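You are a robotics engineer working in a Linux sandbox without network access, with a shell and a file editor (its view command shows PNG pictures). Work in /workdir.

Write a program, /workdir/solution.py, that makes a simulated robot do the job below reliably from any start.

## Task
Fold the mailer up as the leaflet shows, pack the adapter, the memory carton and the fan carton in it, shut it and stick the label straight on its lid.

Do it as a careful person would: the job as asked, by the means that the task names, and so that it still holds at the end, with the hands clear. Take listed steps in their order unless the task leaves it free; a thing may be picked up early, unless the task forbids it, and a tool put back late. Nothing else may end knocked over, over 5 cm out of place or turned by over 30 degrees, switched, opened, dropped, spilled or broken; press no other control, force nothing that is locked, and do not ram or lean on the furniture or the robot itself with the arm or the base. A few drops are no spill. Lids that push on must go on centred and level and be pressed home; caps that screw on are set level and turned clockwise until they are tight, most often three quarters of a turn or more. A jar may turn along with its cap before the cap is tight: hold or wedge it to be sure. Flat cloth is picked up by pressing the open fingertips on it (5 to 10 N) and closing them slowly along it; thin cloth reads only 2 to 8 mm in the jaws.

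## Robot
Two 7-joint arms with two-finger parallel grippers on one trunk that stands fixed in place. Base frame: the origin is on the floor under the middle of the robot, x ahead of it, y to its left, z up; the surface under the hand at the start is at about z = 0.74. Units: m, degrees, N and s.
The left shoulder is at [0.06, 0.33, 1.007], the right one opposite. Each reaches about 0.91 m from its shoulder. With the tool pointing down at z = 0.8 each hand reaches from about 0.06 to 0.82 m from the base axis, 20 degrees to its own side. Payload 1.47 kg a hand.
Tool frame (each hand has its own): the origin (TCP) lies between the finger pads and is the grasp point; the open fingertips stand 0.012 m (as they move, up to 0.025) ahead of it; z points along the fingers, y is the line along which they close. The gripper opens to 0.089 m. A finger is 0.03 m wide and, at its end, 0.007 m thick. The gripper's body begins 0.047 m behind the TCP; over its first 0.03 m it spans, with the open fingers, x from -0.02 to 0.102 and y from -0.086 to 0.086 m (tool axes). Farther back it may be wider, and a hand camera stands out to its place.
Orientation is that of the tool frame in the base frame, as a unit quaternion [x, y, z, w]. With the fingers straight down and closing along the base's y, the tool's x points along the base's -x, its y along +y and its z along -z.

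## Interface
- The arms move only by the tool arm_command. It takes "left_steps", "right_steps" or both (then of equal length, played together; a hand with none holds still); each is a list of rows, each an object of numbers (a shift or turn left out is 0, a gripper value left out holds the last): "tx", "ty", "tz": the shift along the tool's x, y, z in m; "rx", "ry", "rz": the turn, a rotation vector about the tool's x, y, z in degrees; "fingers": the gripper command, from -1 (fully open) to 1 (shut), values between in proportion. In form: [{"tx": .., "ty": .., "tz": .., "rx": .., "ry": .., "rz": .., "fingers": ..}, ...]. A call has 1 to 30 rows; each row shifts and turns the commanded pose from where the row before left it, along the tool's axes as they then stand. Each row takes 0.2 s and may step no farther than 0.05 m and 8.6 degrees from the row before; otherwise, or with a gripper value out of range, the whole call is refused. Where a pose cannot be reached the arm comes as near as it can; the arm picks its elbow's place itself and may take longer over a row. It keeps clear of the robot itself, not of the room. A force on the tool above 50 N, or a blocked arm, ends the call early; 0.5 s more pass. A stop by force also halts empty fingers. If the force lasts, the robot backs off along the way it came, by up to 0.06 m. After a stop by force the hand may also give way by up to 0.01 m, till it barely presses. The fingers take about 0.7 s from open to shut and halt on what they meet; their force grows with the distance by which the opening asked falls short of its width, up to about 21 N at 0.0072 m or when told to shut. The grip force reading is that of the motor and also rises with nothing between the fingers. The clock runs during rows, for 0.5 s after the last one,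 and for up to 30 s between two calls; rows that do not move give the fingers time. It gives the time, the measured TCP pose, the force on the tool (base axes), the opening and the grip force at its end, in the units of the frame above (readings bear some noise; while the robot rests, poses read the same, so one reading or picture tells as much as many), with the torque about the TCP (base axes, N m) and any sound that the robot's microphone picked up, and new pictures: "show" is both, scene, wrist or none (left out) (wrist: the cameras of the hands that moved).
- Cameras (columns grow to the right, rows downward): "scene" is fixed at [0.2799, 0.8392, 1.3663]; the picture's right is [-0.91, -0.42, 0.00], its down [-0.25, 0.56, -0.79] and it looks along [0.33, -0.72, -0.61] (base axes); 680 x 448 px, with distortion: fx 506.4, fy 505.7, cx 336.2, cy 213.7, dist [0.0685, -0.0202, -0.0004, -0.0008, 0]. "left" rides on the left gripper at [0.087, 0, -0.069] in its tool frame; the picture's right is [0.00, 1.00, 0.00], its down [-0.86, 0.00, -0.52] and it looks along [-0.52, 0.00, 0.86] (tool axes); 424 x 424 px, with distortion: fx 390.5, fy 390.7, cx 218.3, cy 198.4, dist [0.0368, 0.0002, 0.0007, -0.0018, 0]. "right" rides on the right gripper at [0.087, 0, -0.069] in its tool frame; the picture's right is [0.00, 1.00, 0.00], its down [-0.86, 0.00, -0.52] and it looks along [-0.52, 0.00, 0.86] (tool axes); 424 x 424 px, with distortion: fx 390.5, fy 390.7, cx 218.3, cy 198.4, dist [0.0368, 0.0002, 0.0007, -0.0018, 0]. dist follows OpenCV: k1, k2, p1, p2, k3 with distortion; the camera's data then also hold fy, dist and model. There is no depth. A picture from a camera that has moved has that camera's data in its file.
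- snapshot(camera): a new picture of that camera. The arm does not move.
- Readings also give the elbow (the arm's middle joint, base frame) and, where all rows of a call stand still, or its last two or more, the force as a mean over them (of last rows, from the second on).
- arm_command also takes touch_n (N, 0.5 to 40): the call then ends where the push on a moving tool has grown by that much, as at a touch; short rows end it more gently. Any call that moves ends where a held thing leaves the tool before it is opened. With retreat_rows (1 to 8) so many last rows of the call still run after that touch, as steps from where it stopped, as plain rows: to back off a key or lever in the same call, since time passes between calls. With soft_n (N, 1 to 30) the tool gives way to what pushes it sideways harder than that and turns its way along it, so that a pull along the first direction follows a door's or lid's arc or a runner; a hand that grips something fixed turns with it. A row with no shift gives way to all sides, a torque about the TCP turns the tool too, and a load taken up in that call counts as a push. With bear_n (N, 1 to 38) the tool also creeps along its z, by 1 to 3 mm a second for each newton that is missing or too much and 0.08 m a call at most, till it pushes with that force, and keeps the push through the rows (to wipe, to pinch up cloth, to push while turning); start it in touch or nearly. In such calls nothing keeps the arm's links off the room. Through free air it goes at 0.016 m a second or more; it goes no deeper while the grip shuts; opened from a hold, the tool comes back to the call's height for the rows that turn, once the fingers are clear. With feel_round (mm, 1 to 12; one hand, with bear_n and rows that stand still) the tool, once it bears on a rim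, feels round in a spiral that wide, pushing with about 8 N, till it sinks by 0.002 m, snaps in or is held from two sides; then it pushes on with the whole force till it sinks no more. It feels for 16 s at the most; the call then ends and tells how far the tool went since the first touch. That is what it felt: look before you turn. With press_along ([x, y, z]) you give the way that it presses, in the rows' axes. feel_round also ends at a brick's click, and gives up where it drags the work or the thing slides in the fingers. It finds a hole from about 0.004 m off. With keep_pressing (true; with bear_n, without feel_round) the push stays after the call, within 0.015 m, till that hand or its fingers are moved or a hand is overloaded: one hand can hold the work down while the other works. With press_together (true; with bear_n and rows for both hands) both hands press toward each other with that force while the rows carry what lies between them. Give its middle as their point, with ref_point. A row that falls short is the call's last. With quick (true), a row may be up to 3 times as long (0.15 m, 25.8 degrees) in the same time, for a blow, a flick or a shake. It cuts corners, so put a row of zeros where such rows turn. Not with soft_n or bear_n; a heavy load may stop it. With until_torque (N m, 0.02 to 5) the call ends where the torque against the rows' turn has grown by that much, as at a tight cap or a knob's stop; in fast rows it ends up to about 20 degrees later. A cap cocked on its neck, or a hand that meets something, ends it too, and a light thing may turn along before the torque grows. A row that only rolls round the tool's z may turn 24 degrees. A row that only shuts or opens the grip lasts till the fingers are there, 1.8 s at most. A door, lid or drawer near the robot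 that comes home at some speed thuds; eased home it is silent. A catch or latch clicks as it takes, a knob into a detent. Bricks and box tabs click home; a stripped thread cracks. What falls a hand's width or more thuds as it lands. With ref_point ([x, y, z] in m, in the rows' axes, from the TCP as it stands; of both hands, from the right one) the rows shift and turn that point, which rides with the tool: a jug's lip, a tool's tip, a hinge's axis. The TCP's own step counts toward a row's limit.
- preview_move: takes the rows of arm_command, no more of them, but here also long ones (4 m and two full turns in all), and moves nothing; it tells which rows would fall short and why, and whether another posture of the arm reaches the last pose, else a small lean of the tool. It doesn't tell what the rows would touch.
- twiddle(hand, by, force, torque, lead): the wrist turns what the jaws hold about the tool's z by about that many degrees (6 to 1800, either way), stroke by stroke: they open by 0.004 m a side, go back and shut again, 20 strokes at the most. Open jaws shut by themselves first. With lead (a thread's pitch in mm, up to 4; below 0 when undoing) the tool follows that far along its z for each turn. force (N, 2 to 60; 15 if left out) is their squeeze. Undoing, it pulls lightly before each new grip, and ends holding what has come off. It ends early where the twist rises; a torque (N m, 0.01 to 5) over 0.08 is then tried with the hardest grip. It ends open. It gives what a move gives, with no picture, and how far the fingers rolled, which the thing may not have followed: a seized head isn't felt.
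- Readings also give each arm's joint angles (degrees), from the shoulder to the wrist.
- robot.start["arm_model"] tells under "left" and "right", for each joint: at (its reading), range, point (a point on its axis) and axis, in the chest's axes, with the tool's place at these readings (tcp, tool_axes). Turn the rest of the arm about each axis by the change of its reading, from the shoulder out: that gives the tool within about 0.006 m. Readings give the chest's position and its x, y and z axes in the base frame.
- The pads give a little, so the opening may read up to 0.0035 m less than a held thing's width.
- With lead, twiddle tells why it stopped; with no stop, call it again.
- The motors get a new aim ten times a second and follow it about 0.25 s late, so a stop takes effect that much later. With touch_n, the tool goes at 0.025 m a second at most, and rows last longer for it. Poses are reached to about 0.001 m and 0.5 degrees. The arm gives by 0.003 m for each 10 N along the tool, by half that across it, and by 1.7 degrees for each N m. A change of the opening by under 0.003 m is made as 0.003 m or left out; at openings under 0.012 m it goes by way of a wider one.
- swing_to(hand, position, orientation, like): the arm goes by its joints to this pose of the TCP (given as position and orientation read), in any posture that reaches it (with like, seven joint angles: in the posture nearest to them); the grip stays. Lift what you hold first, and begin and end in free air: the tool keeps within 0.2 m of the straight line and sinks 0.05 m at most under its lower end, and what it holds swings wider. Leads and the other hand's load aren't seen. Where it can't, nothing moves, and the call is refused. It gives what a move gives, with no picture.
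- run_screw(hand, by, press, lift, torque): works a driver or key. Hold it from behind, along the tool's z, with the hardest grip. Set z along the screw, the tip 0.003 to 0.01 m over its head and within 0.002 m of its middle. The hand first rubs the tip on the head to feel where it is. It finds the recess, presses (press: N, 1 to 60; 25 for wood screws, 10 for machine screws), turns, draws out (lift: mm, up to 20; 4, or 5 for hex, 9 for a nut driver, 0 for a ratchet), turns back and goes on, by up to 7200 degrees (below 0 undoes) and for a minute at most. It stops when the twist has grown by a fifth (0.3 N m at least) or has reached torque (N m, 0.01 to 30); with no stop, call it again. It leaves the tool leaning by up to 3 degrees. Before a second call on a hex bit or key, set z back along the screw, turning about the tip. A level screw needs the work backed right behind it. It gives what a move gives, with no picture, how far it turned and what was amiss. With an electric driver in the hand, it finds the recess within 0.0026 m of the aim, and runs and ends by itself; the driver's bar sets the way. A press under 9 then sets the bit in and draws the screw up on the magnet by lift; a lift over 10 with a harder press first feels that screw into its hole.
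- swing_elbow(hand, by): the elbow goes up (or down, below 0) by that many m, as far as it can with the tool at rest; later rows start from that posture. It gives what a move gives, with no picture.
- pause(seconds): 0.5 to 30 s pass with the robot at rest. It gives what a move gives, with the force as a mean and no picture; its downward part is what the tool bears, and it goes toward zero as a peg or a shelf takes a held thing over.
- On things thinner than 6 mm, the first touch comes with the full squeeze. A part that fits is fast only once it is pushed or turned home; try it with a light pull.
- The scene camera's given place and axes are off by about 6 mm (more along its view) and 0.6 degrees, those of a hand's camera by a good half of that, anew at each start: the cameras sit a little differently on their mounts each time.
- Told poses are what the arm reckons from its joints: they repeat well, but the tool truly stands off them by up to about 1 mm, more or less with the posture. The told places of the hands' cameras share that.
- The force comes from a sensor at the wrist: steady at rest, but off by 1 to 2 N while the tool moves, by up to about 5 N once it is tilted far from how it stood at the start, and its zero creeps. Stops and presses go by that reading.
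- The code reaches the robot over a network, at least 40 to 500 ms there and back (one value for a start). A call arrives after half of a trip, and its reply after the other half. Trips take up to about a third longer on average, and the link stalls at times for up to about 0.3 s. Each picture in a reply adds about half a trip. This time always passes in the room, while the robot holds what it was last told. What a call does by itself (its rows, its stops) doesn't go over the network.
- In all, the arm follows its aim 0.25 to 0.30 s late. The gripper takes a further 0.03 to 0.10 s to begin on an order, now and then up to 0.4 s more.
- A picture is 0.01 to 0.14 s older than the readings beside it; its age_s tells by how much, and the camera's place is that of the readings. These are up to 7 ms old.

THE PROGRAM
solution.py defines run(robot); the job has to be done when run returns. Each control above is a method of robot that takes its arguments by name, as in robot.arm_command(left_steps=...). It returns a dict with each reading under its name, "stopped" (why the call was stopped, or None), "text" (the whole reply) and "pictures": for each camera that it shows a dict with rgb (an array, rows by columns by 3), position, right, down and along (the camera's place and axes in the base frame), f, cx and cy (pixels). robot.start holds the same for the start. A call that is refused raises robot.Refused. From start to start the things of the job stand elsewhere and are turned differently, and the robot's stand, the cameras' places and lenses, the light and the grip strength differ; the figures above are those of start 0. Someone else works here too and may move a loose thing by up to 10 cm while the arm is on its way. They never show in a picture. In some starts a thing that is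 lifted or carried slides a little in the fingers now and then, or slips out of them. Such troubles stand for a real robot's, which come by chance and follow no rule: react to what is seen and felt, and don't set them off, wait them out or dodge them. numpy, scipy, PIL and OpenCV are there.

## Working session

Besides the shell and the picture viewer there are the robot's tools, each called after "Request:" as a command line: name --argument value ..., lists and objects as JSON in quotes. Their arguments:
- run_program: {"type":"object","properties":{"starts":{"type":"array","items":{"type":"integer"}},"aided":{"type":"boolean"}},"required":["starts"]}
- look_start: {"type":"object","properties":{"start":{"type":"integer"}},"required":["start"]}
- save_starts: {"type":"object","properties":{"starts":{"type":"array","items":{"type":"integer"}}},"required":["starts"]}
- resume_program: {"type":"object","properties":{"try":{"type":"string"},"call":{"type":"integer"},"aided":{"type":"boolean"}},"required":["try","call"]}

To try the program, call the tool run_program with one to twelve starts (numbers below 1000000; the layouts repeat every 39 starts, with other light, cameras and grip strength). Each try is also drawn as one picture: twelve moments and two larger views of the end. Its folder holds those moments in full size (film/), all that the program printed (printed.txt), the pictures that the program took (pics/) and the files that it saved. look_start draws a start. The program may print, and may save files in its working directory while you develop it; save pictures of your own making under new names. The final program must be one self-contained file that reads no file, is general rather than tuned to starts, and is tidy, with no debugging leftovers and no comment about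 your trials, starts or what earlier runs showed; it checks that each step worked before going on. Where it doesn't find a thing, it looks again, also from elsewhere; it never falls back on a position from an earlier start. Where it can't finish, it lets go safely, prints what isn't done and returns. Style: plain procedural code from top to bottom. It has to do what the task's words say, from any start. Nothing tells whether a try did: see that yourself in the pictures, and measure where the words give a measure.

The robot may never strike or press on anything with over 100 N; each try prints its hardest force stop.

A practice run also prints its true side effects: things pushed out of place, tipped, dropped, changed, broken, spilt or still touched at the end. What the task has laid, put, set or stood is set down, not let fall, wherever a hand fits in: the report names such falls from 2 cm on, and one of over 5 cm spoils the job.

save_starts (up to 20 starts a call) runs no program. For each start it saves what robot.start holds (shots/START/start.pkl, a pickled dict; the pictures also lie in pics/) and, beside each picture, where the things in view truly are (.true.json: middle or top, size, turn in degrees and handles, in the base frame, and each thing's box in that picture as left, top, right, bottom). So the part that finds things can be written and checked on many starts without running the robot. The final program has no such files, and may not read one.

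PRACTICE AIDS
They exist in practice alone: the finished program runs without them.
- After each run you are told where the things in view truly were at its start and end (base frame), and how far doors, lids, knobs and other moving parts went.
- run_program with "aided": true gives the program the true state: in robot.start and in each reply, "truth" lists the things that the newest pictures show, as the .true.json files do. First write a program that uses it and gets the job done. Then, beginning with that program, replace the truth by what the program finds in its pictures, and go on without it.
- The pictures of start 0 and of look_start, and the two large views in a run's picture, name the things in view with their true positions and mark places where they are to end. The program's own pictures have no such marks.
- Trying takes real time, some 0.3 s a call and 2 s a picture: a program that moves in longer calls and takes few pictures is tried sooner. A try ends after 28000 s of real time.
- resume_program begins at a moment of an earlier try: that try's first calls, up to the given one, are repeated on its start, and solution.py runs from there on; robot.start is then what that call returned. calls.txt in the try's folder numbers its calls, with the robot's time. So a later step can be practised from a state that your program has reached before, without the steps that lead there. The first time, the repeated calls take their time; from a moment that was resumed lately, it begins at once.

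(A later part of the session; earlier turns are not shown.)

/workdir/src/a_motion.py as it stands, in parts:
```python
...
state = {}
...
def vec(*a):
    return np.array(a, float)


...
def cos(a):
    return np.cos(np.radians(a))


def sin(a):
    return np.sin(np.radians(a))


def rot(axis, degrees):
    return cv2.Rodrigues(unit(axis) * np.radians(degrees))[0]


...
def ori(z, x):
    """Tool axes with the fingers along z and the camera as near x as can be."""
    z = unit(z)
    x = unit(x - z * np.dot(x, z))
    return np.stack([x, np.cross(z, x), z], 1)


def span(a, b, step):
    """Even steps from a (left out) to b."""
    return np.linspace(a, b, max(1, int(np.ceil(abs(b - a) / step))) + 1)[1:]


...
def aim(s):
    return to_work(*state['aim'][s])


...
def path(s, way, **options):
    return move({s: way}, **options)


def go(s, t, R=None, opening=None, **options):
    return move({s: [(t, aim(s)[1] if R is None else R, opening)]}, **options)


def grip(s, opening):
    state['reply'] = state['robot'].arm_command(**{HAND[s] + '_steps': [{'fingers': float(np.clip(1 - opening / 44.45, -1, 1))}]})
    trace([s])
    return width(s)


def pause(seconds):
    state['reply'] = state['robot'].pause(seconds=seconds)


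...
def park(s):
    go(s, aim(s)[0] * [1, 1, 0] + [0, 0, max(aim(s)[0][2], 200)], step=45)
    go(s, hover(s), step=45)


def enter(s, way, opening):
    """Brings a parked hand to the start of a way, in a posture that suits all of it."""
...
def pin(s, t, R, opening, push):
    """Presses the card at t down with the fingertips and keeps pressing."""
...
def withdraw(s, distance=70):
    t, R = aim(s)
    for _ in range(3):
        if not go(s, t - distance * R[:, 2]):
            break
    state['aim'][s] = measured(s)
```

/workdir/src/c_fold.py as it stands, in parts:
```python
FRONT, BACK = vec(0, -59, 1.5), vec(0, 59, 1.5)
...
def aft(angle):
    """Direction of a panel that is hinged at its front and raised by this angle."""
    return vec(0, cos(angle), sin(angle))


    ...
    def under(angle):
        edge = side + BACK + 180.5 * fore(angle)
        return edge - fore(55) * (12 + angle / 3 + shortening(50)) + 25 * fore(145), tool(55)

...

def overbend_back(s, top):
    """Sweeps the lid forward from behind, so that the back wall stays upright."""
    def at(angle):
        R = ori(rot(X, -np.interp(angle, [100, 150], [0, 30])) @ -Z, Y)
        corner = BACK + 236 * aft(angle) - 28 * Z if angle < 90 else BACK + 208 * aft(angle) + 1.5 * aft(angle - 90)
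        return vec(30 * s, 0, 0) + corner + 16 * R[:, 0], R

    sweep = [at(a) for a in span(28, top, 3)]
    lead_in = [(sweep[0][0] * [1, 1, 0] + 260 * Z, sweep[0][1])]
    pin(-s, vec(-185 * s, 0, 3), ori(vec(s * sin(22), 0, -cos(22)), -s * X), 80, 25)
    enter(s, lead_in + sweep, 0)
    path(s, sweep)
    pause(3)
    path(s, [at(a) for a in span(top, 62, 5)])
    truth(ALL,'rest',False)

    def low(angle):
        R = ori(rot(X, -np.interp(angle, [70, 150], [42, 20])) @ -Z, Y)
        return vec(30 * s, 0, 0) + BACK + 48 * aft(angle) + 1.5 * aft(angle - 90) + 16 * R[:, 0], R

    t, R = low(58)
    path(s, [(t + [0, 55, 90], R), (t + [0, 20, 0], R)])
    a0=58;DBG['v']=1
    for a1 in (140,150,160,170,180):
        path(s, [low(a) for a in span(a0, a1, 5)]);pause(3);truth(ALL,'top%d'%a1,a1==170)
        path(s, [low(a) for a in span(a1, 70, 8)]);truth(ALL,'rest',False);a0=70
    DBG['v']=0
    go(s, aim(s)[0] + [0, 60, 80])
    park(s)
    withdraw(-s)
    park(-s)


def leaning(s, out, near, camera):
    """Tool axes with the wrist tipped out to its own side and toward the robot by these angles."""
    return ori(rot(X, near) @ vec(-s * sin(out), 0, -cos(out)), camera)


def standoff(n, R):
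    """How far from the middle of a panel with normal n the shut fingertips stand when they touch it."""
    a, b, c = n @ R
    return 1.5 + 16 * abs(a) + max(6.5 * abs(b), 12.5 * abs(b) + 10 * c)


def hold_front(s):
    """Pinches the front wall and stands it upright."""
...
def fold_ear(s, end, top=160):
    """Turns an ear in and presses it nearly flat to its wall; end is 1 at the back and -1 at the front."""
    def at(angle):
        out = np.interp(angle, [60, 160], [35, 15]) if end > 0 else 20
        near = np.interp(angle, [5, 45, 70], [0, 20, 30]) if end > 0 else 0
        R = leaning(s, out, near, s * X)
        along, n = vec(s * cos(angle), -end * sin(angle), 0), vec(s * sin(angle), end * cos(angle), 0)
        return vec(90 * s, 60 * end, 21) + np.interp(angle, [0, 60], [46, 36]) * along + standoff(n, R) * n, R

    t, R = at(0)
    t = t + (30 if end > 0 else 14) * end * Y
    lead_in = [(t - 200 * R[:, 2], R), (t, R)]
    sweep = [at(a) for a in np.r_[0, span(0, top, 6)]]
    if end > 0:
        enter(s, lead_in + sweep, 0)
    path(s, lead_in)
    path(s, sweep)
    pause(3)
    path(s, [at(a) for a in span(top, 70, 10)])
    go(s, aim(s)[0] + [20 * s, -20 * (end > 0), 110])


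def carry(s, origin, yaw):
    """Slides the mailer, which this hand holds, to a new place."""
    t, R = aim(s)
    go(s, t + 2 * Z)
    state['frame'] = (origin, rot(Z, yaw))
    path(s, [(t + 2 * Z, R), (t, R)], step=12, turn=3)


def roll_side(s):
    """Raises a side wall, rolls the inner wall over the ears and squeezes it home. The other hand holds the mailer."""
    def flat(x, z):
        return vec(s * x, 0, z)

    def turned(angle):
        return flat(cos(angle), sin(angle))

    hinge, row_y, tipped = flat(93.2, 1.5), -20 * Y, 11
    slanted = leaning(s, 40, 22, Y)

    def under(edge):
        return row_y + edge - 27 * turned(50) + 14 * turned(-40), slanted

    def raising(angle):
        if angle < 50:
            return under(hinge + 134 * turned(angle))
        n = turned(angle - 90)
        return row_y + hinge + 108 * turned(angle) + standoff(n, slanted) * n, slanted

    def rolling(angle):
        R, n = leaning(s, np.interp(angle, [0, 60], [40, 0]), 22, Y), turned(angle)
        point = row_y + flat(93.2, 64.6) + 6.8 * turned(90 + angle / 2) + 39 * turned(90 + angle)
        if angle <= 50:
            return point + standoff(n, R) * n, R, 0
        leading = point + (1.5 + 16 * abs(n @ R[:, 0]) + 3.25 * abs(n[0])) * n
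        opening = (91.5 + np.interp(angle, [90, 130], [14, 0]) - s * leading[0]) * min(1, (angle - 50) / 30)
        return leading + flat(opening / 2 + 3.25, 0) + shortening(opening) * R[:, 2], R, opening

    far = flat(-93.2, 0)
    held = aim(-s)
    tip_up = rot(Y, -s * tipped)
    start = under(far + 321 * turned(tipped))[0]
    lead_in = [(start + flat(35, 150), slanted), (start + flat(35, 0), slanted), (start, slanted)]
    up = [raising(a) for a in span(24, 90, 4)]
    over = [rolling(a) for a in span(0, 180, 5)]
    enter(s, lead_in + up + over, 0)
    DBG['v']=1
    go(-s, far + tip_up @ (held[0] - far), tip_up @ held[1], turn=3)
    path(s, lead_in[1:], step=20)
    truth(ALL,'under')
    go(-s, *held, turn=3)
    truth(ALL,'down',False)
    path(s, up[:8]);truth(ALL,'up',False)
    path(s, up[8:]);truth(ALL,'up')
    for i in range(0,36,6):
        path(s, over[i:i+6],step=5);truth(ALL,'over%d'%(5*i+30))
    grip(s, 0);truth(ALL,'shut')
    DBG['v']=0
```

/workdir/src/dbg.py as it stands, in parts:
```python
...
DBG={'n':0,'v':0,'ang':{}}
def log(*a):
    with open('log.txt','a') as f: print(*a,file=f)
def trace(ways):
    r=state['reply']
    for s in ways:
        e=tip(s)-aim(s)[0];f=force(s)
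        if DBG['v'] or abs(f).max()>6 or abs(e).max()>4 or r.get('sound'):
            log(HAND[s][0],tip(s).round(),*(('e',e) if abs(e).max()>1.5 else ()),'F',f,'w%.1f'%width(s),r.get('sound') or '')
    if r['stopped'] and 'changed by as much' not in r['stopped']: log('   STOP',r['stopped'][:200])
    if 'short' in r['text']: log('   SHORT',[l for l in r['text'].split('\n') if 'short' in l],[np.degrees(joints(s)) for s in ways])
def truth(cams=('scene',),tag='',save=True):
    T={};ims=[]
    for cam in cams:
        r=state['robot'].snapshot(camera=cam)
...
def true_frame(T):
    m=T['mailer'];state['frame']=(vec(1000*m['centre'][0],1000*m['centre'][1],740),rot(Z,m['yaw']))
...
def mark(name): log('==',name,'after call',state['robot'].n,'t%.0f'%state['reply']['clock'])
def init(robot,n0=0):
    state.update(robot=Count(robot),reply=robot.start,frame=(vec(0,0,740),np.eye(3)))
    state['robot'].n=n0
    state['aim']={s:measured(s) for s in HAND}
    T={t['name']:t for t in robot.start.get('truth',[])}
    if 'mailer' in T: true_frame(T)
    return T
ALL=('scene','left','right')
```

```bash
cd /workdir; python3 - <<'E'
s=open('src/c_fold.py').read()
i=s.index("def overbend_back");j=s.index("def leaning")
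s=s[:i]+'''def overbend_back(s, top):
    """Sweeps the lid forward from behind, then presses the back wall well over, so that it stays upright."""
    def at(angle, r):
        R = ori(rot(X, -np.interp(angle, [105, 150], [0, 22])) @ -Z, Y)
        corner = BACK + 236 * aft(angle) - 28 * Z if angle < 90 else BACK + r * aft(angle) + 1.5 * aft(angle - 90)
        return vec(30 * s, 0, 0) + corner + 16 * R[:, 0], R

    def behind(y, z):
        return vec(30 * s, y, z), ori(-Z, Y)

    sweep = [behind(280, 260)] + [at(a, 208) for a in span(28, 138, 3)]
    back = [at(a, 208) for a in span(138, 62, 5)] + [behind(220, 170), behind(220, 48)]
    press = [at(a, 48) for a in span(100, top, 5)]
    pin(-s, vec(-185 * s, 0, 3), ori(vec(s * sin(22), 0, -cos(22)), -s * X), 80, 25)
    enter(s, sweep + back + press, 0)
    path(s, sweep)
    pause(1)
    path(s, back)
    truth(ALL,'rest',False)
    path(s, press, step=15)
    pause(3)
    truth(ALL,'top',False)
    path(s, press[::-2] + [behind(150, 48), behind(150, 280)])
    park(s)
    withdraw(-s)
    park(-s)


'''+s[j:]
s=s.replace("t = t + (30 if end > 0 else 14) * end * Y","t = t + (42 if end > 0 else 14) * end * Y")
s=s.replace("flat(93.2, 1.5), -20 * Y, 11","flat(93.2, 1.5), -20 * Y, 14")
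i=s.index("    def under(edge)");j=s.index("    def rolling")
s=s[:i]+'''    def raising(angle):
        n = turned(max(angle, 50) - 90)
        return row_y + hinge + 134.5 * turned(angle) - 23 * turned(max(angle, 50)) + standoff(n, slanted) * n, slanted

'''+s[j:]
s=s.replace("39 * turned(90 + angle)","41 * turned(90 + angle)")
i=s.index("    start = under(far");j=s.index("    over = [rolling")
s=s[:i]+'''    start = raising(22)[0]
    lead_in = [(start + 130 * turned(50), slanted), (start, slanted)]
    up = [raising(a) for a in span(22, 90, 4)]
'''+s[j:]
s=s.replace("""    path(s, lead_in[1:], step=20)
    truth(ALL,'under')""","""    truth(ALL,'tipped',False)
    path(s, lead_in[1:], step=20)
    truth(ALL,'under')""")
open('src/c_fold.py','w').write(s)
E
cat > r1.py <<'E'
def run(robot):
    init(robot,26)
    try:
        T=truth(tag='walls',save=False);true_frame(T)
        overbend_back(-1,173)
        T=truth(ALL,tag='back');true_frame(T);mark('back')
        hold_front(1)
        carry(1,vec(490,80,740),-90);T=truth(ALL,tag='held',save=False);mark('held')
        fold_ear(-1,1);truth(ALL,tag='ear',save=False)
        fold_ear(-1,-1);truth(ALL,tag='ear');park(-1);mark('ears')
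        roll_side(-1);mark('side')
    except Trouble as e: log('TROUBLE',e)
E
./mk r1.py
```

```text
(no output)
```

Request:
resume_program --try "026_start6" --call 26 --aided true

```text
start 6: the program ran to its end; ended at 187 s after 110 calls; force stops 0; side effects: post box front is still touched; post box left side is still touched; post box left inner is still touched; picture: runs/034_start6/film.png
truly, at the start (base frame, m): mailer middle [0.421, 0.153, 0.741], turned -80.0 degrees; adapter middle [0.408, 0.443, 0.758], turned 98.0 degrees; mailer inside top [0.425, 0.154, 0.743], turned -80.0 degrees; memory carton middle [0.483, 0.454, 0.754], turned 98.0 degrees; fan carton middle [0.564, 0.465, 0.755], turned 98.0 degrees; label middle [0.695, -0.173, 0.815], turned -103.0 degrees; mailer right outer wall middle [0.442, 0.03, 0.741], turned to -0.0 degrees (shut 90.0, open 0.0); mailer right wall top middle [0.448, -0.005, 0.741], turned to 0.0 degrees (shut 90.0, open 0.0); mailer right inner wall middle [0.453, -0.038, 0.741], turned to 0.0 degrees (shut 90.0, open 0.0); mailer right back ear middle [0.528, 0.054, 0.741], turned to 0.0 degrees (shut 90.0, open 0.0); mailer right front ear middle [0.352, 0.023, 0.741], turned to -0.0 degrees (shut 90.0, open 0.0); mailer back wall middle [0.51, 0.168, 0.741], turned to -0.0 degrees (shut 90.0, open 0.0); mailer right lid wing middle [0.616, 0.08, 0.741], turned to 0.0 degrees (shut 90.0, open 0.0); mailer front wall middle [0.332, 0.138, 0.741], turned to -0.0 degrees (shut 90.0, open 0.0); mailer lid middle [0.597, 0.183, 0.741], turned to -0.0 degrees (shut 90.0, open 0.0); grey work tray middle [0.489, 0.454, 0.744], turned 98.0 degrees
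truly, at the end (base frame, m): mailer middle [0.491, 0.078, 0.743], turned -90.0 degrees; mailer inside top [0.495, 0.078, 0.744], turned -90.0 degrees; fan carton middle [0.564, 0.465, 0.755], turned 98.0 degrees; label middle [0.695, -0.173, 0.815], turned -103.0 degrees; mailer left inner wall middle [0.492, 0.166, 0.777], turned to 115.9 degrees (shut 90.0, open 0.0); mailer left outer wall middle [0.492, 0.172, 0.773], turned to 90.2 degrees (shut 90.0, open 0.0); mailer left wall top middle [0.492, 0.169, 0.806], turned to 63.9 degrees (shut 90.0, open 0.0); mailer right front ear middle [0.431, -0.037, 0.775], turned to 0.0 degrees (shut 90.0, open 0.0); mailer front wall middle [0.432, 0.079, 0.774], turned to 89.7 degrees (shut 90.0, open 0.0); mailer left back ear middle [0.529, 0.168, 0.775], turned to 89.9 degrees (shut 90.0, open 0.0); mailer right outer wall middle [0.49, -0.047, 0.745], turned to 0.7 degrees (shut 90.0, open 0.0); mailer right wall top middle [0.49, -0.082, 0.746], turned to 1.3 degrees (shut 90.0, open 0.0); mailer left lid wing middle [0.567, 0.185, 0.861], turned to 0.2 degrees (shut 90.0, open 0.0); mailer back wall middle [0.555, 0.078, 0.774], turned to 82.0 degrees (shut 90.0, open 0.0); mailer right back ear middle [0.562, -0.036, 0.773], turned to -19.3 degrees (shut 90.0, open 0.0); mailer right inner wall middle [0.49, -0.116, 0.748], turned to 0.9 degrees (shut 90.0, open 0.0)
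truly, parts that move: mailer right outer wall turns from 90 (shut) to 0 (open) degrees: -0 at the start, -0 to 2.5 on the way, 0.7 at the end; mailer right wall top turns from 90 (shut) to 0 (open) degrees: 0 at the start, -0.2 to 5 on the way, 1.3 at the end; mailer right inner wall turns from 90 (shut) to 0 (open) degrees: 0 at the start, 0 to 0.9 on the way, 0.9 at the end; mailer right back ear turns from 90 (shut) to 0 (open) degrees: 0 at the start, -45.1 to 0.6 on the way, -19.3 at the end; mailer right front ear turns from 90 (shut) to 0 (open) degrees: -0 at the start, -0 to -0 on the way, 0 at the end; mailer back wall turns from 90 (shut) to 0 (open) degrees: -0 at the start, -0 to 153.7 on the way, 82 at the end; mailer right lid wing turns from 90 (shut) to 0 (open) degrees: 0 at the start, 0 to 0.7 on the way, 0.7 at the end; mailer front wall turns from 90 (shut) to 0 (open) degrees: -0 at the start, -0 to 90.2 on the way, 89.7 at the end
```

```bash
cd /workdir; ./lg
```

```text
 # 0 walls [0 0 1] -80.0 0 t48
enter 1 cost 0.7 [30.3 -14 -6.8 119.3 21 70.5 97.3]
r [181 2 -2] e [-1.3 0.8 -2.8] F [1.1 -5 24.5] w84.7 
enter -1 cost 1.6 [-0.3 -38.5 -5.5 134.2 -3.5 84.2 5.7]
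 # 0 rest BW=67 FW=64 L=1 [0 0 2] -80.0 0 t81
l [-29 38 22] e [1.4 11.5 19.3] F [-3.8 6 36.2] w0.0 
 # 0 top BW=154 FW=64 L=2 LBE=-45 RBE=-45 [0 0 1] -80.0 0 t90
 STOP stopped in row 2 (right hand): the held thing left the tool; the commanded pose is now the measured one
 # 1 back L=1 LBE=-23 RBE=-23 [-0 -1 1] -80.0 0 t102
== back after call 56 t102
enter 1 cost 4.0 [36.8 -31.1 -10.4 141.8 24.4 42.9 86.6]
 # 1 held BW=84 FW=89 L=1 RBE=-23 [1 1 2] -90.0 1 t113
== held after call 66 t113
enter -1 cost 2.5 [38.6 -20.8 -49 120.4 19.4 79.4 77.6]
 # 1 ear BW=77 FW=89 LBE=87 RBE=-22 [0 0 2] -90.0 0 t134
 # 2 ear BW=77 FW=89 LBE=87 LFE=89 RBE=-22 [0 0 2] -90.0 0 t151
== ears after call 86 t153
enter -1 cost 2.0 [-13.6 -24.9 -8.6 135.8 43.6 72.3 -30.1]
r [57 -59 46] e [-0.7 0.4 1.8] F [-2.9 0 3.9] w3.1 
 # 2 tipped BW=79 FW=90 LFE=89 RBE=-21 ROW=2 RWT=5 [6 1 21] -90.0 8 t161
l [-218 -19 26] e [-4 1.2 0.3] F [-6.9 0.8 1.1] w0.0 
 # 3 under BW=79 FW=90 RBE=-21 ROW=2 RWT=3 [13 1 16] -90.0 6 t163
r [52 -58 37] e [3.9 1.4 2 ] F [7.2 -1.9 5.5] w3.1 
 # 3 down BW=79 FW=90 LFE=89 LIW=14 LOW=5 LWT=14 RBE=-19 [6 1 4] -90.0 1 t165
l [-169 -19 84] F [-1.5 0.5 0.5] w0.0 
 # 3 up BW=79 FW=90 LBE=87 LFE=89 LIW=14 LOW=26 LWT=40 RBE=-19 [3 1 3] -90.0 1 t168
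l [-102 -20 113] F [-0.9 -0.2 1 ] w0.0 
 # 4 up BW=79 FW=90 LBE=87 LFE=89 LIW=10 LOW=69 LWT=34 RBE=-19 [2 1 3] -90.0 1 t170
l [-79 -20 111] F [-0.4 0.4 1 ] w0.0 
 # 5 over30 BW=79 FW=90 L=1 LBE=88 LFE=89 LIW=9 LOW=85 LWT=30 [2 1 3] -90.0 1 t172
l [-69 -20 100] F [0.1 -0.2 2.2] w15.6 
 # 6 over60 BW=79 FW=90 L=1 LBE=92 LFE=90 LIW=13 LOW=90 LWT=43 [2 1 3] -90.0 1 t175
l [-79 -19 75] F [0.2 0.1 2.1] w59.3 
 # 7 over90 BW=80 FW=90 L=1 LBE=96 LFE=90 LIW=16 LOW=90 LWT=70 [2 1 3] -90.0 1 t178
l [-75 -19 54] F [0.5 0.3 2.2] w46.8 
 # 8 over120 BW=80 FW=90 L=1 LBE=96 LFE=90 LIW=48 LOW=90 LWT=69 [2 1 3] -90.0 1 t181
l [-78 -20 36] F [0.5 -0 3.2] w31.7 
 # 9 over150 BW=80 FW=90 LBE=92 LFE=90 LIW=83 LOW=90 LWT=65 RBE=-19 [2 1 3] -90.0 1 t183
l [-87 -19 28] e [2.5 0.8 3.8] F [1.2 -1.2 10.5] w12.5 
 # 10 over180 BW=81 FW=90 LBE=90 LFE=90 LIW=111 LOW=90 LWT=65 RBE=-19 [2 1 3] -90.0 1 t185
l [-89 -19 27] e [1.2 0.7 2.6] F [-0.2 -0.1 7.6] w9.1 
 # 11 shut BW=82 FW=90 LBE=90 LIW=116 LOW=90 LWT=64 RBE=-19 [2 1 3] -90.0 1 t186
== side after call 136 t186
```

```bash
cd /workdir; python3 - <<'E'
s=open('src/c_fold.py').read()
s=s.replace("press = [at(a, 48) for a in span(100, top, 5)]","press = [at(a, 54) for a in span(100, 160, 5)]").replace("behind(220, 48)","behind(220, 54)").replace("behind(150, 48)","behind(150, 54)")
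s=s.replace("""    pause(3)
    truth(ALL,'top',False)
""","""    for deep in (top - 10, top - 4, top):
        path(s, [at(135, 54), at(150, 54), at(deep, 54)], step=6)
        pause(2)
        truth(ALL,'top',False)
""")
s=s.replace("t = t + (42 if end > 0 else 14) * end * Y","t = t + (55 if end > 0 else 14) * end * Y")
s=s.replace('''def carry(''','''def nudge_back(s):
    """Pushes the back wall upright again by its lid."""
    R = leaning(s, 20, 0, s * X)
    path(s, [(vec(s * x, y, z), R) for x, y, z in ((180, 0, 130), (180, 135, 130), (120, 135, 125), (120, 90, 125))])
    go(s, vec(120 * s, 59, 125), step=8)
    pause(2);truth(ALL,'nudge',False)
    go(s, vec(120 * s, 100, 125), step=8)
    go(s, vec(180 * s, 100, 200))


def carry(''')
s=s.replace("-20 * Y, 14","-20 * Y, 12").replace("    slanted = leaning(s, 40, 22, Y)\n","")
i=s.index("    def raising(angle)");j=s.index("    def rolling")
s=s[:i]+'''    def raising(angle):
        R, n = leaning(s, np.interp(angle, [50, 90], [48, 35]), 22, Y), turned(max(angle, 40) - 90)
        return row_y + hinge + 137 * turned(angle) - 24 * turned(max(angle, 40)) + standoff(n, R) * n, R

'''+s[j:]
s=s.replace("np.interp(angle, [0, 60], [40, 0])","np.interp(angle, [0, 60], [35, 0])").replace("far = flat(-93.2, 0)","far = flat(-160, 0)")
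i=s.index("    start = raising(22)");j=s.index("    over = [rolling")
s=s[:i]+'''    start, R = raising(25)
    lead_in = [(start + flat(35, 130), R), (start + flat(35, 6), R), (start + flat(15, 0), R), (start, R)]
    up = [raising(a) for a in span(25, 90, 4)]
'''+s[j:]
s=s.replace("truth(ALL,'over%d'%(5*i+30))","truth(ALL,'over%d'%(5*i+30),False)")
open('src/c_fold.py','w').write(s)
E
sed -i 's/overbend_back(-1,173)/overbend_back(-1,176)/; s/truth(ALL,tag=.ear.);park(-1)/nudge_back(-1);truth(ALL,tag="ear");park(-1)/' r1.py; ./mk r1.py
```

```text
(no output)
```

Request:
resume_program --try "026_start6" --call 26 --aided true

```text
start 6: the program ran to its end; ended at 213 s after 129 calls; force stops 0; side effects: post box front is still touched; post box left side is still touched; post box left inner is still touched; picture: runs/035_start6/film.png
truly, at the start (base frame, m): mailer middle [0.421, 0.153, 0.741], turned -80.0 degrees; adapter middle [0.408, 0.443, 0.758], turned 98.0 degrees; mailer inside top [0.425, 0.154, 0.743], turned -80.0 degrees; memory carton middle [0.483, 0.454, 0.754], turned 98.0 degrees; fan carton middle [0.564, 0.465, 0.755], turned 98.0 degrees; label middle [0.695, -0.173, 0.815], turned -103.0 degrees; mailer right outer wall middle [0.442, 0.03, 0.741], turned to -0.0 degrees (shut 90.0, open 0.0); mailer right wall top middle [0.448, -0.005, 0.741], turned to 0.0 degrees (shut 90.0, open 0.0); mailer right inner wall middle [0.453, -0.038, 0.741], turned to 0.0 degrees (shut 90.0, open 0.0); mailer right back ear middle [0.528, 0.054, 0.741], turned to 0.0 degrees (shut 90.0, open 0.0); mailer right front ear middle [0.352, 0.023, 0.741], turned to -0.0 degrees (shut 90.0, open 0.0); mailer back wall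 middle [0.51, 0.168, 0.741], turned to -0.0 degrees (shut 90.0, open 0.0); mailer right lid wing middle [0.616, 0.08, 0.741], turned to 0.0 degrees (shut 90.0, open 0.0); mailer front wall middle [0.332, 0.138, 0.741], turned to -0.0 degrees (shut 90.0, open 0.0); mailer lid middle [0.597, 0.183, 0.741], turned to -0.0 degrees (shut 90.0, open 0.0); grey work tray middle [0.489, 0.454, 0.744], turned 98.0 degrees
truly, at the end (base frame, m): mailer middle [0.49, 0.079, 0.742], turned -90.0 degrees; mailer inside top [0.494, 0.079, 0.743], turned -90.0 degrees; fan carton middle [0.564, 0.465, 0.755], turned 98.0 degrees; label middle [0.695, -0.173, 0.815], turned -103.0 degrees; mailer left wall top middle [0.491, 0.169, 0.805], turned to 86.0 degrees (shut 90.0, open 0.0); mailer left inner wall middle [0.491, 0.158, 0.775], turned to 79.8 degrees (shut 90.0, open 0.0); mailer left outer wall middle [0.491, 0.172, 0.773], turned to 89.0 degrees (shut 90.0, open 0.0); mailer right front ear middle [0.43, -0.037, 0.772], turned to -0.0 degrees (shut 90.0, open 0.0); mailer front wall middle [0.431, 0.079, 0.773], turned to 89.8 degrees (shut 90.0, open 0.0); mailer left back ear middle [0.527, 0.168, 0.774], turned to 89.4 degrees (shut 90.0, open 0.0); mailer right outer wall middle [0.489, -0.046, 0.742], turned to 0.7 degrees (shut 90.0, open 0.0); mailer left lid wing middle [0.56, 0.183, 0.862], turned to 3.3 degrees (shut 90.0, open 0.0); mailer back wall middle [0.552, 0.078, 0.773], turned to 84.6 degrees (shut 90.0, open 0.0); mailer right wall top middle [0.489, -0.081, 0.742], turned to 1.2 degrees (shut 90.0, open 0.0); mailer right back ear middle [0.565, -0.034, 0.77], turned to -32.3 degrees (shut 90.0, open 0.0); mailer lid middle [0.56, 0.078, 0.861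], turned to 0.5 degrees (shut 90.0, open 0.0)
truly, parts that move: mailer right outer wall turns from 90 (shut) to 0 (open) degrees: -0 at the start, -0 to 2.4 on the way, 0.7 at the end; mailer right wall top turns from 90 (shut) to 0 (open) degrees: 0 at the start, -0.2 to 5.3 on the way, 1.2 at the end; mailer right inner wall turns from 90 (shut) to 0 (open) degrees: 0 at the start, 0 to 4.3 on the way, 4.3 at the end; mailer right back ear turns from 90 (shut) to 0 (open) degrees: 0 at the start, -69.8 to 0.6 on the way, -32.3 at the end; mailer right front ear turns from 90 (shut) to 0 (open) degrees: -0 at the start, -0 to -0 on the way, -0 at the end; mailer back wall turns from 90 (shut) to 0 (open) degrees: -0 at the start, -0 to 159.9 on the way, 84.6 at the end; mailer right lid wing turns from 90 (shut) to 0 (open) degrees: 0 at the start, 0 to 0.7 on the way, 0.7 at the end; mailer front wall turns from 90 (shut) to 0 (open) degrees: -0 at the start, -0 to 90 on the way, 89.8 at the end
```

```bash
cd /workdir; ./lg
```

```text
 # 0 walls [0 0 1] -80.0 0 t48
enter 1 cost 0.7 [30.3 -14 -6.8 119.3 21 70.5 97.3]
r [181 2 -2] e [-1 1.5 -3 ] F [2.2 -6.1 26.5] w85.2 
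enter -1 cost 1.6 [-0.3 -38.5 -5.5 134.2 -3.5 84.2 5.7]
 # 0 rest BW=67 FW=64 L=1 [0 0 2] -80.0 0 t81
l [-29 33 28] e [0.5 9.4 13.1] F [-3.5 4.9 24 ] w0.0 
l [-29 33 27] e [1.2 11.5 16.7] F [-2.2 5.9 30.3] w0.0 
 # 0 top BW=150 FW=64 L=1 LBE=-32 RBE=-32 [0 0 1] -80.0 0 t92
l [-29 31 22] e [0.8 10.9 17.7] F [-4.1 3.4 34.3] w0.0 
 # 0 top BW=156 FW=64 L=1 LBE=-54 RBE=-54 [0 0 1] -80.0 0 t98
l [-29 30 19] e [1.1 9.7 17.8] F [-4.4 0.8 36.4] w0.0 
 # 0 top BW=160 FW=58 L=-0 LBE=-70 RBE=-70 [0 0 1] -80.0 0 t104
 STOP stopped in row 2 (right hand): the held thing left the tool; the commanded pose is now the measured one
 # 1 back L=0 LBE=-34 RBE=-34 [-0 -1 2] -80.0 0 t116
== back after call 67 t116
enter 1 cost 4.0 [36.8 -31.1 -10.4 141.8 24.4 42.9 86.6]
 # 1 held BW=91 FW=90 L=0 RBE=-34 [1 1 2] -90.0 0 t127
== held after call 77 t127
enter -1 cost 2.4 [38.6 -20.8 -49 120.4 19.4 79.4 77.6]
 # 1 ear BW=81 FW=90 LBE=87 RBE=-34 [1 1 2] -90.0 0 t148
 # 1 nudge BW=92 FW=90 L=4 LBE=87 LLW=5 RBE=-34 [0 0 2] -90.0 0 t172
 # 2 ear BW=92 FW=90 L=1 LFE=89 RBE=-34 [0 1 2] -90.0 0 t176
== ears after call 105 t179
enter -1 cost 1.9 [-15.7 -19.6 -10.8 133.5 48.6 79.4 -34.3]
r [57 -59 57] F [-1.5 0.1 0.1] w2.9 
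 # 2 tipped BW=91 FW=89 L=1 LFE=89 RBE=-34 RIW=4 ROW=2 RWT=5 [4 1 33] -90.0 12 t186
l [-208 -19 34] F [0.1 -0 0.2] w0.0 
 # 3 under BW=91 FW=88 RBE=-34 ROW=2 RWT=5 [4 1 33] -90.0 12 t189
r [48 -59 35] F [-1 0.5 1.8] w2.9 
 # 3 down BW=91 FW=90 L=1 LFE=89 LIW=7 LOW=16 LWT=8 RBE=-34 [1 1 2] -90.0 0 t191
l [-167 -20 88] F [-0.7 -0.3 -0.2] w0.0 
 # 3 up BW=91 FW=90 LBE=87 LFE=89 LIW=7 LOW=48 LWT=8 [1 -0 2] -90.0 0 t194
l [-102 -20 115] F [-0.9 0 0.3] w0.0 
 # 4 up BW=82 FW=90 LBE=88 LFE=89 LIW=6 LLW=3 LOW=83 LWT=7 RBE=-32 [2 1 3] -90.0 1 t197
l [-80 -19 112] F [-2 -0.1 1.5] w0.0 
 # 4 over30 BW=82 FW=90 L=0 LBE=90 LFE=90 LIW=11 LLW=3 LOW=90 LWT=13 [2 1 3] -90.0 1 t199
l [-68 -19 100] F [-0.3 0.3 2.8] w15.6 
 # 4 over60 BW=82 FW=90 L=0 LBE=90 LFE=90 LIW=12 LLW=3 LOW=90 LWT=41 [2 1 1] -90.0 0 t202
l [-79 -18 75] F [-0.9 -0.1 2.4] w58.8 
 # 4 over90 BW=82 FW=90 L=0 LBE=90 LFE=90 LIW=19 LLW=3 LOW=90 LWT=65 [2 -0 2] -90.0 0 t205
l [-75 -18 54] F [-0.1 -0.1 2.7] w47.5 
 # 4 over120 BW=84 FW=90 L=0 LBE=90 LFE=90 LIW=35 LLW=3 LOW=90 LWT=81 [2 -0 2] -90.0 0 t207
l [-78 -20 36] F [1.3 0.2 2.4] w32.4 
 # 4 over150 BW=84 FW=90 L=0 LBE=90 LFE=90 LIW=57 LLW=3 LOW=90 LWT=90 RBE=-32 [1 -0 1] -90.0 0 t209
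l [-84 -19 31] e [5.7 0.9 6.9] F [4.9 -3.6 17.3] w19.7 
 # 4 over180 BW=85 FW=90 L=0 LBE=89 LIW=79 LLW=3 LOW=89 LWT=86 RBE=-32 [1 -0 1] -90.0 0 t211
l [-84 -19 31] e [5.5 1 6.9] F [4.7 -3.5 17.3] w19.7 
 # 5 shut BW=85 FW=90 L=0 LBE=89 LIW=80 LLW=3 LOW=89 LWT=86 RBE=-32 [1 -0 2] -90.0 0 t213
== side after call 155 t213
```

```bash
cd /workdir; python3 - <<'E'
s=open('src/c_fold.py').read()
s=s.replace("""        return leading + flat(opening / 2 + 3.25, 0) + shortening""","""        leading[2] = max(leading[2], 36)
        return leading + flat(opening / 2 + 3.25, 0) + shortening""")
i=s.index("    DBG['v']=1\n    go(-s, far")
s=s[:i]+'''    go(-s, far + tip_up @ (held[0] - far), tip_up @ held[1], turn=3)
    path(s, lead_in[1:], step=20)
    go(-s, *held, turn=3)
    path(s, up[:6])
    for i in range(6,17,2):
        path(s, up[i:i+2]);truth(ALL,'up%d'%i)
    path(s, over[:24],step=5);truth(ALL,'over120',False)
    DBG['v']=1
    for i in range(24,36,3):
        path(s, over[i:i+3],step=5);truth(ALL,'over%d'%(5*i+15),False)
    grip(s, 0);truth(ALL,'shut',False)
    for i in range(3):
        go(s, aim(s)[0] - 3 * Z);truth(ALL,'press',False)
    DBG['v']=0
'''
open('src/c_fold.py','w').write(s)
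E
cat > r1.py <<'E'
def run(robot):
    init(robot,105);state['frame']=(vec(490,80,740),rot(Z,-90))
    try:
        roll_side(-1);mark('side')
    except Trouble as e: log('TROUBLE',e)
E
./mk r1.py; sed -n '103,108p' runs/035_start6/calls.txt; wc -l runs/035_start6/calls.txt
```

```text
103 176.3 s snapshot
104 177.2 s arm_command
105 178.8 s arm_command
106 182.1 s swing_to
107 184.3 s arm_command
108 185.7 s arm_command
155 runs/035_start6/calls.txt
```

Request:
resume_program --try "035_start6" --call 105 --aided true

```text
start 6: the program ran to its end; ended at 217 s after 66 calls; force stops 0; side effects: post box front is still touched; post box left side is still touched; post box left inner is still touched; picture: runs/036_start6/film.png
truly, at the start (base frame, m): mailer middle [0.421, 0.153, 0.741], turned -80.0 degrees; adapter middle [0.408, 0.443, 0.758], turned 98.0 degrees; mailer inside top [0.425, 0.154, 0.743], turned -80.0 degrees; memory carton middle [0.483, 0.454, 0.754], turned 98.0 degrees; fan carton middle [0.564, 0.465, 0.755], turned 98.0 degrees; label middle [0.695, -0.173, 0.815], turned -103.0 degrees; mailer right outer wall middle [0.442, 0.03, 0.741], turned to -0.0 degrees (shut 90.0, open 0.0); mailer right wall top middle [0.448, -0.005, 0.741], turned to 0.0 degrees (shut 90.0, open 0.0); mailer right inner wall middle [0.453, -0.038, 0.741], turned to 0.0 degrees (shut 90.0, open 0.0); mailer right back ear middle [0.528, 0.054, 0.741], turned to 0.0 degrees (shut 90.0, open 0.0); mailer right front ear middle [0.352, 0.023, 0.741], turned to -0.0 degrees (shut 90.0, open 0.0); mailer back wall middle [0.51, 0.168, 0.741], turned to -0.0 degrees (shut 90.0, open 0.0); mailer right lid wing middle [0.616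, 0.08, 0.741], turned to 0.0 degrees (shut 90.0, open 0.0); mailer front wall middle [0.332, 0.138, 0.741], turned to -0.0 degrees (shut 90.0, open 0.0); mailer lid middle [0.597, 0.183, 0.741], turned to -0.0 degrees (shut 90.0, open 0.0); grey work tray middle [0.489, 0.454, 0.744], turned 98.0 degrees
truly, at the end (base frame, m): mailer middle [0.491, 0.079, 0.742], turned -90.0 degrees; mailer inside top [0.495, 0.079, 0.743], turned -90.0 degrees; fan carton middle [0.564, 0.465, 0.755], turned 98.0 degrees; label middle [0.695, -0.173, 0.815], turned -103.0 degrees; mailer left wall top middle [0.491, 0.169, 0.805], turned to 79.1 degrees (shut 90.0, open 0.0); mailer left inner wall middle [0.491, 0.166, 0.775], turned to 101.2 degrees (shut 90.0, open 0.0); mailer left outer wall middle [0.491, 0.172, 0.773], turned to 90.0 degrees (shut 90.0, open 0.0); mailer right front ear middle [0.431, -0.037, 0.772], turned to 0.0 degrees (shut 90.0, open 0.0); mailer front wall middle [0.432, 0.079, 0.773], turned to 89.8 degrees (shut 90.0, open 0.0); mailer left back ear middle [0.527, 0.169, 0.774], turned to 89.6 degrees (shut 90.0, open 0.0); mailer right outer wall middle [0.49, -0.046, 0.742], turned to 0.7 degrees (shut 90.0, open 0.0); mailer left lid wing middle [0.56, 0.184, 0.862], turned to 4.8 degrees (shut 90.0, open 0.0); mailer right wall top middle [0.49, -0.081, 0.742], turned to 1.2 degrees (shut 90.0, open 0.0); mailer back wall middle [0.553, 0.079, 0.773], turned to 84.4 degrees (shut 90.0, open 0.0); mailer right back ear middle [0.566, -0.034, 0.77], turned to -31.4 degrees (shut 90.0, open 0.0); mailer lid middle [0.561, 0.079, 0.861], turned to 0.6 degrees (shut 90.0, open 0.0)
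truly, parts that move: mailer right outer wall turns from 90 (shut) to 0 (open) degrees: -0 at the start, -0 to 2.4 on the way, 0.7 at the end; mailer right wall top turns from 90 (shut) to 0 (open) degrees: 0 at the start, -0.2 to 5.3 on the way, 1.2 at the end; mailer right inner wall turns from 90 (shut) to 0 (open) degrees: 0 at the start, 0 to 4.3 on the way, 4.3 at the end; mailer right back ear turns from 90 (shut) to 0 (open) degrees: 0 at the start, -69.8 to 0.6 on the way, -31.4 at the end; mailer right front ear turns from 90 (shut) to 0 (open) degrees: -0 at the start, -0 to -0 on the way, 0 at the end; mailer back wall turns from 90 (shut) to 0 (open) degrees: -0 at the start, -0 to 159.9 on the way, 84.4 at the end; mailer right lid wing turns from 90 (shut) to 0 (open) degrees: 0 at the start, 0 to 0.7 on the way, 0.7 at the end; mailer front wall turns from 90 (shut) to 0 (open) degrees: -0 at the start, -0 to 90.1 on the way, 89.8 at the end
```

```bash
cd /workdir; ./lg
```

```text
enter -1 cost 1.9 [-15.7 -19.6 -10.8 133.5 48.6 79.4 -34.3]
 # 1 up6 BW=91 FW=90 L=1 LBE=88 LFE=89 LIW=7 LOW=48 LWT=8 RBE=-34 [2 1 2] -90.0 0 t193
 # 2 up8 BW=91 FW=90 LBE=88 LFE=89 LIW=7 LOW=56 LWT=7 [2 -0 2] -90.0 0 t194
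 # 3 up10 BW=91 FW=90 LBE=88 LFE=89 LIW=7 LOW=62 LWT=7 [2 1 2] -90.0 0 t196
 # 4 up12 BW=81 FW=90 LBE=87 LFE=89 LIW=6 LLW=5 LOW=71 LWT=7 RBE=-31 [1 1 3] -90.0 1 t197
 # 5 up14 BW=81 FW=90 LBE=87 LFE=89 LIW=6 LLW=5 LOW=80 LWT=6 RBE=-31 [1 1 3] -90.0 1 t198
 # 6 up16 BW=81 FW=90 LBE=88 LFE=89 LIW=5 LLW=5 LOW=84 LWT=6 RBE=-31 [1 1 3] -90.0 1 t200
 # 6 over120 BW=83 FW=90 L=1 LBE=90 LFE=90 LIW=47 LLW=5 LOW=90 LWT=70 [1 -0 2] -90.0 0 t206
l [-75 -19 45] F [0.6 0.3 2.7] w41.3 
 # 6 over135 BW=83 FW=90 L=1 LBE=90 LFE=90 LIW=52 LLW=5 LOW=90 LWT=78 [1 1 1] -90.0 0 t207
l [-78 -20 37] F [1.1 -0.5 2.4] w31.7 
 # 6 over150 BW=84 FW=90 L=1 LBE=90 LFE=90 LIW=58 LLW=5 LOW=90 LWT=88 RBE=-31 [1 1 1] -90.0 0 t209
l [-83 -19 37] F [1.2 -0.2 0.6] w22.3 
 # 6 over165 BW=84 FW=90 L=1 LBE=89 LIW=69 LLW=5 LOW=89 LWT=90 RBE=-31 [1 1 2] -90.0 0 t210
l [-87 -20 37] e [2.6 0.4 0.9] F [3.4 0.3 1.6] w17.5 
 # 6 over180 BW=84 FW=90 L=1 LBE=89 LIW=84 LLW=5 LOW=89 LWT=83 RBE=-31 [0 0 2] -90.0 0 t212
l [-88 -20 38] F [1.7 -0.2 5.2] w14.4 
 # 6 shut BW=84 FW=90 L=1 LBE=90 LIW=101 LLW=5 LOW=90 LWT=72 RBE=-31 [0 0 1] -90.0 0 t213
l [-89 -19 38] e [0.7 1.4 4.5] F [-0.9 -2.6 13.1] w9.1 
 # 6 press BW=84 FW=90 L=1 LBE=90 LIW=109 LLW=5 LOW=90 LWT=71 RBE=-31 [1 1 2] -90.0 0 t215
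l [-89 -19 38] e [0.8 1.4 7.3] F [-1.9 -5.8 21.7] w9.6 
 # 6 press BW=84 FW=90 L=1 LBE=90 LIW=109 LLW=5 LOW=90 LWT=72 RBE=-31 [1 1 2] -90.0 0 t216
l [-89 -19 37] e [0.9 1.5 9.3] F [-2.2 -7.4 25 ] w9.6 
 # 6 press BW=84 FW=90 L=1 LBE=90 LIW=101 LLW=5 LOW=90 LWT=79 RBE=-31 [1 1 2] -90.0 0 t217
== side after call 171 t217
```

```bash
cd /workdir; python3 - <<'E'
s=open('src/c_fold.py').read()
s=s.replace("go(s, vec(120 * s, 59, 125), step=8)\n    pause(2);truth","go(s, vec(120 * s, 76, 125), step=3)\n    truth")
i=s.index("    path(s, up[:6])")
s=s[:i]+'''    path(s, up);truth(ALL,'up',False)
    path(s, over,step=5);truth(ALL,'over',False)
    DBG['v']=1
    for w in (0,14,0,20):
        grip(s, w);truth(ALL,'w%d'%w,False)
    log(list(state['reply']))
    go(s, aim(s)[0] + 50 * Z);grip(s,0);truth(ALL,'free')
    go(s, aim(s)[0] - 20 * Z,touch_n=15);truth(ALL,'press',False)
    go(s, aim(s)[0] + 30 * Z);truth(ALL,'free')
    DBG['v']=0
'''
open('src/c_fold.py','w').write(s)
s=open('src/dbg.py').read()
s=s.replace("    if r['stopped'] and","    for l in r['text'].split('\\n'):\n        if 'sound' in l or 'click' in l: log('   SND',l[:150])\n    if r['stopped'] and")
open('src/dbg.py','w').write(s)
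E
sed -n '88,101p' runs/035_start6/calls.txt | tr '\n' ';'
```

```text
88 151.2 s arm_command;89 157.4 s arm_command;90 161.0 s pause;91 163.4 s arm_command;92 165.0 s arm_command;93 167.7 s arm_command;94 169.3 s arm_command;95 171.8 s pause;96 171.9 s snapshot;97 172.0 s snapshot;98 172.2 s snapshot;99 174.0 s arm_command;100 176.0 s arm_command;101 176.1 s snapshot;
```

```bash
cd /workdir; cat > r1.py <<'E'
def run(robot):
    init(robot,92);state['frame']=(vec(490,80,740),rot(Z,-90))
    try:
        nudge_back(-1);truth(ALL,'nudged',False);park(-1)
        roll_side(-1);mark('side')
    except Trouble as e: log('TROUBLE',e)
E
./mk r1.py
```

```text
(no output)
```

Request:
resume_program --try "035_start6" --call 92 --aided true

```text
start 6: the program ran to its end; ended at 212 s after 55 calls; force stops 0; side effects: post box front is still touched; picture: runs/037_start6/film.png
truly, at the start (base frame, m): mailer middle [0.421, 0.153, 0.741], turned -80.0 degrees; adapter middle [0.408, 0.443, 0.758], turned 98.0 degrees; mailer inside top [0.425, 0.154, 0.743], turned -80.0 degrees; memory carton middle [0.483, 0.454, 0.754], turned 98.0 degrees; fan carton middle [0.564, 0.465, 0.755], turned 98.0 degrees; label middle [0.695, -0.173, 0.815], turned -103.0 degrees; mailer right outer wall middle [0.442, 0.03, 0.741], turned to -0.0 degrees (shut 90.0, open 0.0); mailer right wall top middle [0.448, -0.005, 0.741], turned to 0.0 degrees (shut 90.0, open 0.0); mailer right inner wall middle [0.453, -0.038, 0.741], turned to 0.0 degrees (shut 90.0, open 0.0); mailer right back ear middle [0.528, 0.054, 0.741], turned to 0.0 degrees (shut 90.0, open 0.0); mailer right front ear middle [0.352, 0.023, 0.741], turned to -0.0 degrees (shut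 90.0, open 0.0); mailer back wall middle [0.51, 0.168, 0.741], turned to -0.0 degrees (shut 90.0, open 0.0); mailer right lid wing middle [0.616, 0.08, 0.741], turned to 0.0 degrees (shut 90.0, open 0.0); mailer front wall middle [0.332, 0.138, 0.741], turned to -0.0 degrees (shut 90.0, open 0.0); mailer lid middle [0.597, 0.183, 0.741], turned to -0.0 degrees (shut 90.0, open 0.0); grey work tray middle [0.489, 0.454, 0.744], turned 98.0 degrees
truly, at the end (base frame, m): mailer middle [0.491, 0.078, 0.742], turned -90.0 degrees; mailer inside top [0.495, 0.078, 0.743], turned -90.0 degrees; fan carton middle [0.564, 0.465, 0.755], turned 98.0 degrees; label middle [0.695, -0.173, 0.815], turned -103.0 degrees; mailer left inner wall middle [0.492, 0.186, 0.812], turned to 44.0 degrees (shut 90.0, open 0.0); mailer right front ear middle [0.432, -0.038, 0.772], turned to -0.0 degrees (shut 90.0, open 0.0); mailer front wall middle [0.432, 0.078, 0.773], turned to 89.4 degrees (shut 90.0, open 0.0); mailer left wall top middle [0.492, 0.213, 0.792], turned to 54.2 degrees (shut 90.0, open 0.0); mailer left front ear middle [0.459, 0.169, 0.772], turned to 89.2 degrees (shut 90.0, open 0.0); mailer left lid wing middle [0.554, 0.183, 0.863], turned to 0.3 degrees (shut 90.0, open 0.0); mailer right outer wall middle [0.491, -0.047, 0.742], turned to 0.7 degrees (shut 90.0, open 0.0); mailer left outer wall middle [0.492, 0.193, 0.765], turned to 48.3 degrees (shut 90.0, open 0.0); mailer left back ear middle [0.525, 0.169, 0.772], turned to 87.3 degrees (shut 90.0, open 0.0); mailer right wall top middle [0.491, -0.082, 0.742], turned to 1.2 degrees (shut 90.0, open 0.0); mailer lid middle [0.553, 0.078, 0.862], turned to 0.3 degrees (shut 90.0, open 0.0); mailer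 back wall middle [0.551, 0.078, 0.773], turned to 88.5 degrees (shut 90.0, open 0.0)
truly, parts that move: mailer right outer wall turns from 90 (shut) to 0 (open) degrees: -0 at the start, -0 to 2.4 on the way, 0.7 at the end; mailer right wall top turns from 90 (shut) to 0 (open) degrees: 0 at the start, -0.2 to 5 on the way, 1.2 at the end; mailer right inner wall turns from 90 (shut) to 0 (open) degrees: 0 at the start, 0 to 4.3 on the way, 4.3 at the end; mailer right back ear turns from 90 (shut) to 0 (open) degrees: 0 at the start, -69.8 to 0.6 on the way, -34 at the end; mailer right front ear turns from 90 (shut) to 0 (open) degrees: -0 at the start, -0 to -0 on the way, -0 at the end; mailer back wall turns from 90 (shut) to 0 (open) degrees: -0 at the start, -0 to 159.9 on the way, 88.5 at the end; mailer right lid wing turns from 90 (shut) to 0 (open) degrees: 0 at the start, 0 to 0.7 on the way, 0.7 at the end; mailer front wall turns from 90 (shut) to 0 (open) degrees: -0 at the start, -0 to 89.9 on the way, 89.4 at the end
```

```bash
cd /workdir; ./lg
```

```text
 # 0 nudge BW=89 FW=90 L=0 LBE=87 LFE=89 RBE=-34 [1 1 2] -90.0 0 t169
 # 0 nudged BW=89 FW=90 L=0 LFE=89 RBE=-34 [1 1 2] -90.0 0 t172
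enter -1 cost 1.9 [-15.7 -19.6 -10.8 133.5 48.6 79.4 -34.3]
 # 0 up BW=89 FW=90 LBE=89 LFE=89 LIW=5 LOW=84 LWT=6 [1 1 2] -90.0 0 t190
 # 0 over BW=89 FW=90 L=0 LBE=90 LFE=90 LIW=70 LOW=89 LWT=93 [-2 0 2] -90.0 0 t199
l [-87 -20 37] e [2.7 0.1 0.7] F [5.2 -0.3 2.5] w19.7 
 # 0 w0 BW=89 FW=90 L=0 LBE=90 LIW=70 LOW=89 LWT=92 [-2 0 2] -90.0 0 t201
l [-86 -20 37] e [3.9 0 0.5] F [1.8 0.3 0.5] w18.7 
 # 0 w14 BW=89 FW=90 L=0 LBE=90 LIW=76 LOW=89 LWT=88 [0 0 2] -90.0 0 t203
l [-86 -20 37] e [3.7 0.5 0.8] F [1.8 0.4 1 ] w17.5 
 # 0 w0 BW=89 FW=90 L=0 LBE=90 LIW=82 LOW=89 LWT=85 [0 0 2] -90.0 0 t204
l [-86 -21 37] e [3.6 -0.7 0.7] F [2.6 -0.4 -0.1] w20.9 
 # 0 w20 BW=89 FW=90 L=0 LBE=89 LIW=78 LOW=89 LWT=85 [0 0 2] -90.0 0 t206
['stopped', 'text', 'clock', 'left_position', 'left_orientation', 'left_contact_force', 'left_mean force', 'left_torque', 'left_width', 'left_grasp_force', 'left_joint angles', 'left_elbow', 'right_position', 'right_orientation', 'right_contact_force', 'right_
l [-90 -20 86] F [0.1 -0.3 0.5] w19.9 
l [-90 -19 87] F [0 0.1 0.8] w0.0 
 # 1 free BW=89 FW=90 L=0 LBE=87 LFE=89 LIW=46 LOW=52 LWT=57 [1 1 2] -90.0 0 t209
l [-89 -18 72] F [0.2 0.2 3 ] w0.0 
 # 1 press BW=89 FW=90 L=0 LBE=88 LFE=89 LIW=53 LOW=48 LWT=67 [2 1 2] -90.0 0 t211
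l [-90 -20 100] e [-1.8 -2.2 -1.1] F [0 0.4 0.3] w0.0 
 # 2 free BW=88 FW=90 L=0 LBE=87 LFE=89 LIW=44 LOW=48 LWT=54 [2 1 2] -90.0 0 t212
== side after call 147 t212
```

```bash
cd /workdir; python3 - <<'E'
s=open('src/c_fold.py').read()
s=s.replace("+ 41 * turned(90 + angle)","+ np.interp(angle, [85, 155], [41, 55]) * turned(90 + angle)")
s=s.replace("leading[2] = max(leading[2], 36)","leading[2] = max(leading[2], 19)")
s=s.replace("    log(list(state['reply']))\n","    log(list(state['reply'])[16:])\n")
s=s.replace("for w in (0,14,0,20)","for w in (0,14,0,14,0,20,40)")
open('src/c_fold.py','w').write(s)
E
cat > r1.py <<'E'
def run(robot):
    init(robot,103);state['frame']=(vec(490,80,740),rot(Z,-90))
    try:
        roll_side(-1);mark('side')
    except Trouble as e: log('TROUBLE',e)
E
./mk r1.py;  sed -n '100,107p' runs/037_start6/calls.txt | tr '\n' ';'
```

```text
100 172.0 s snapshot;101 172.1 s snapshot;102 172.3 s snapshot;103 173.1 s arm_command;104 175.3 s arm_command;105 178.6 s swing_to;106 180.0 s arm_command;107 181.4 s arm_command;
```

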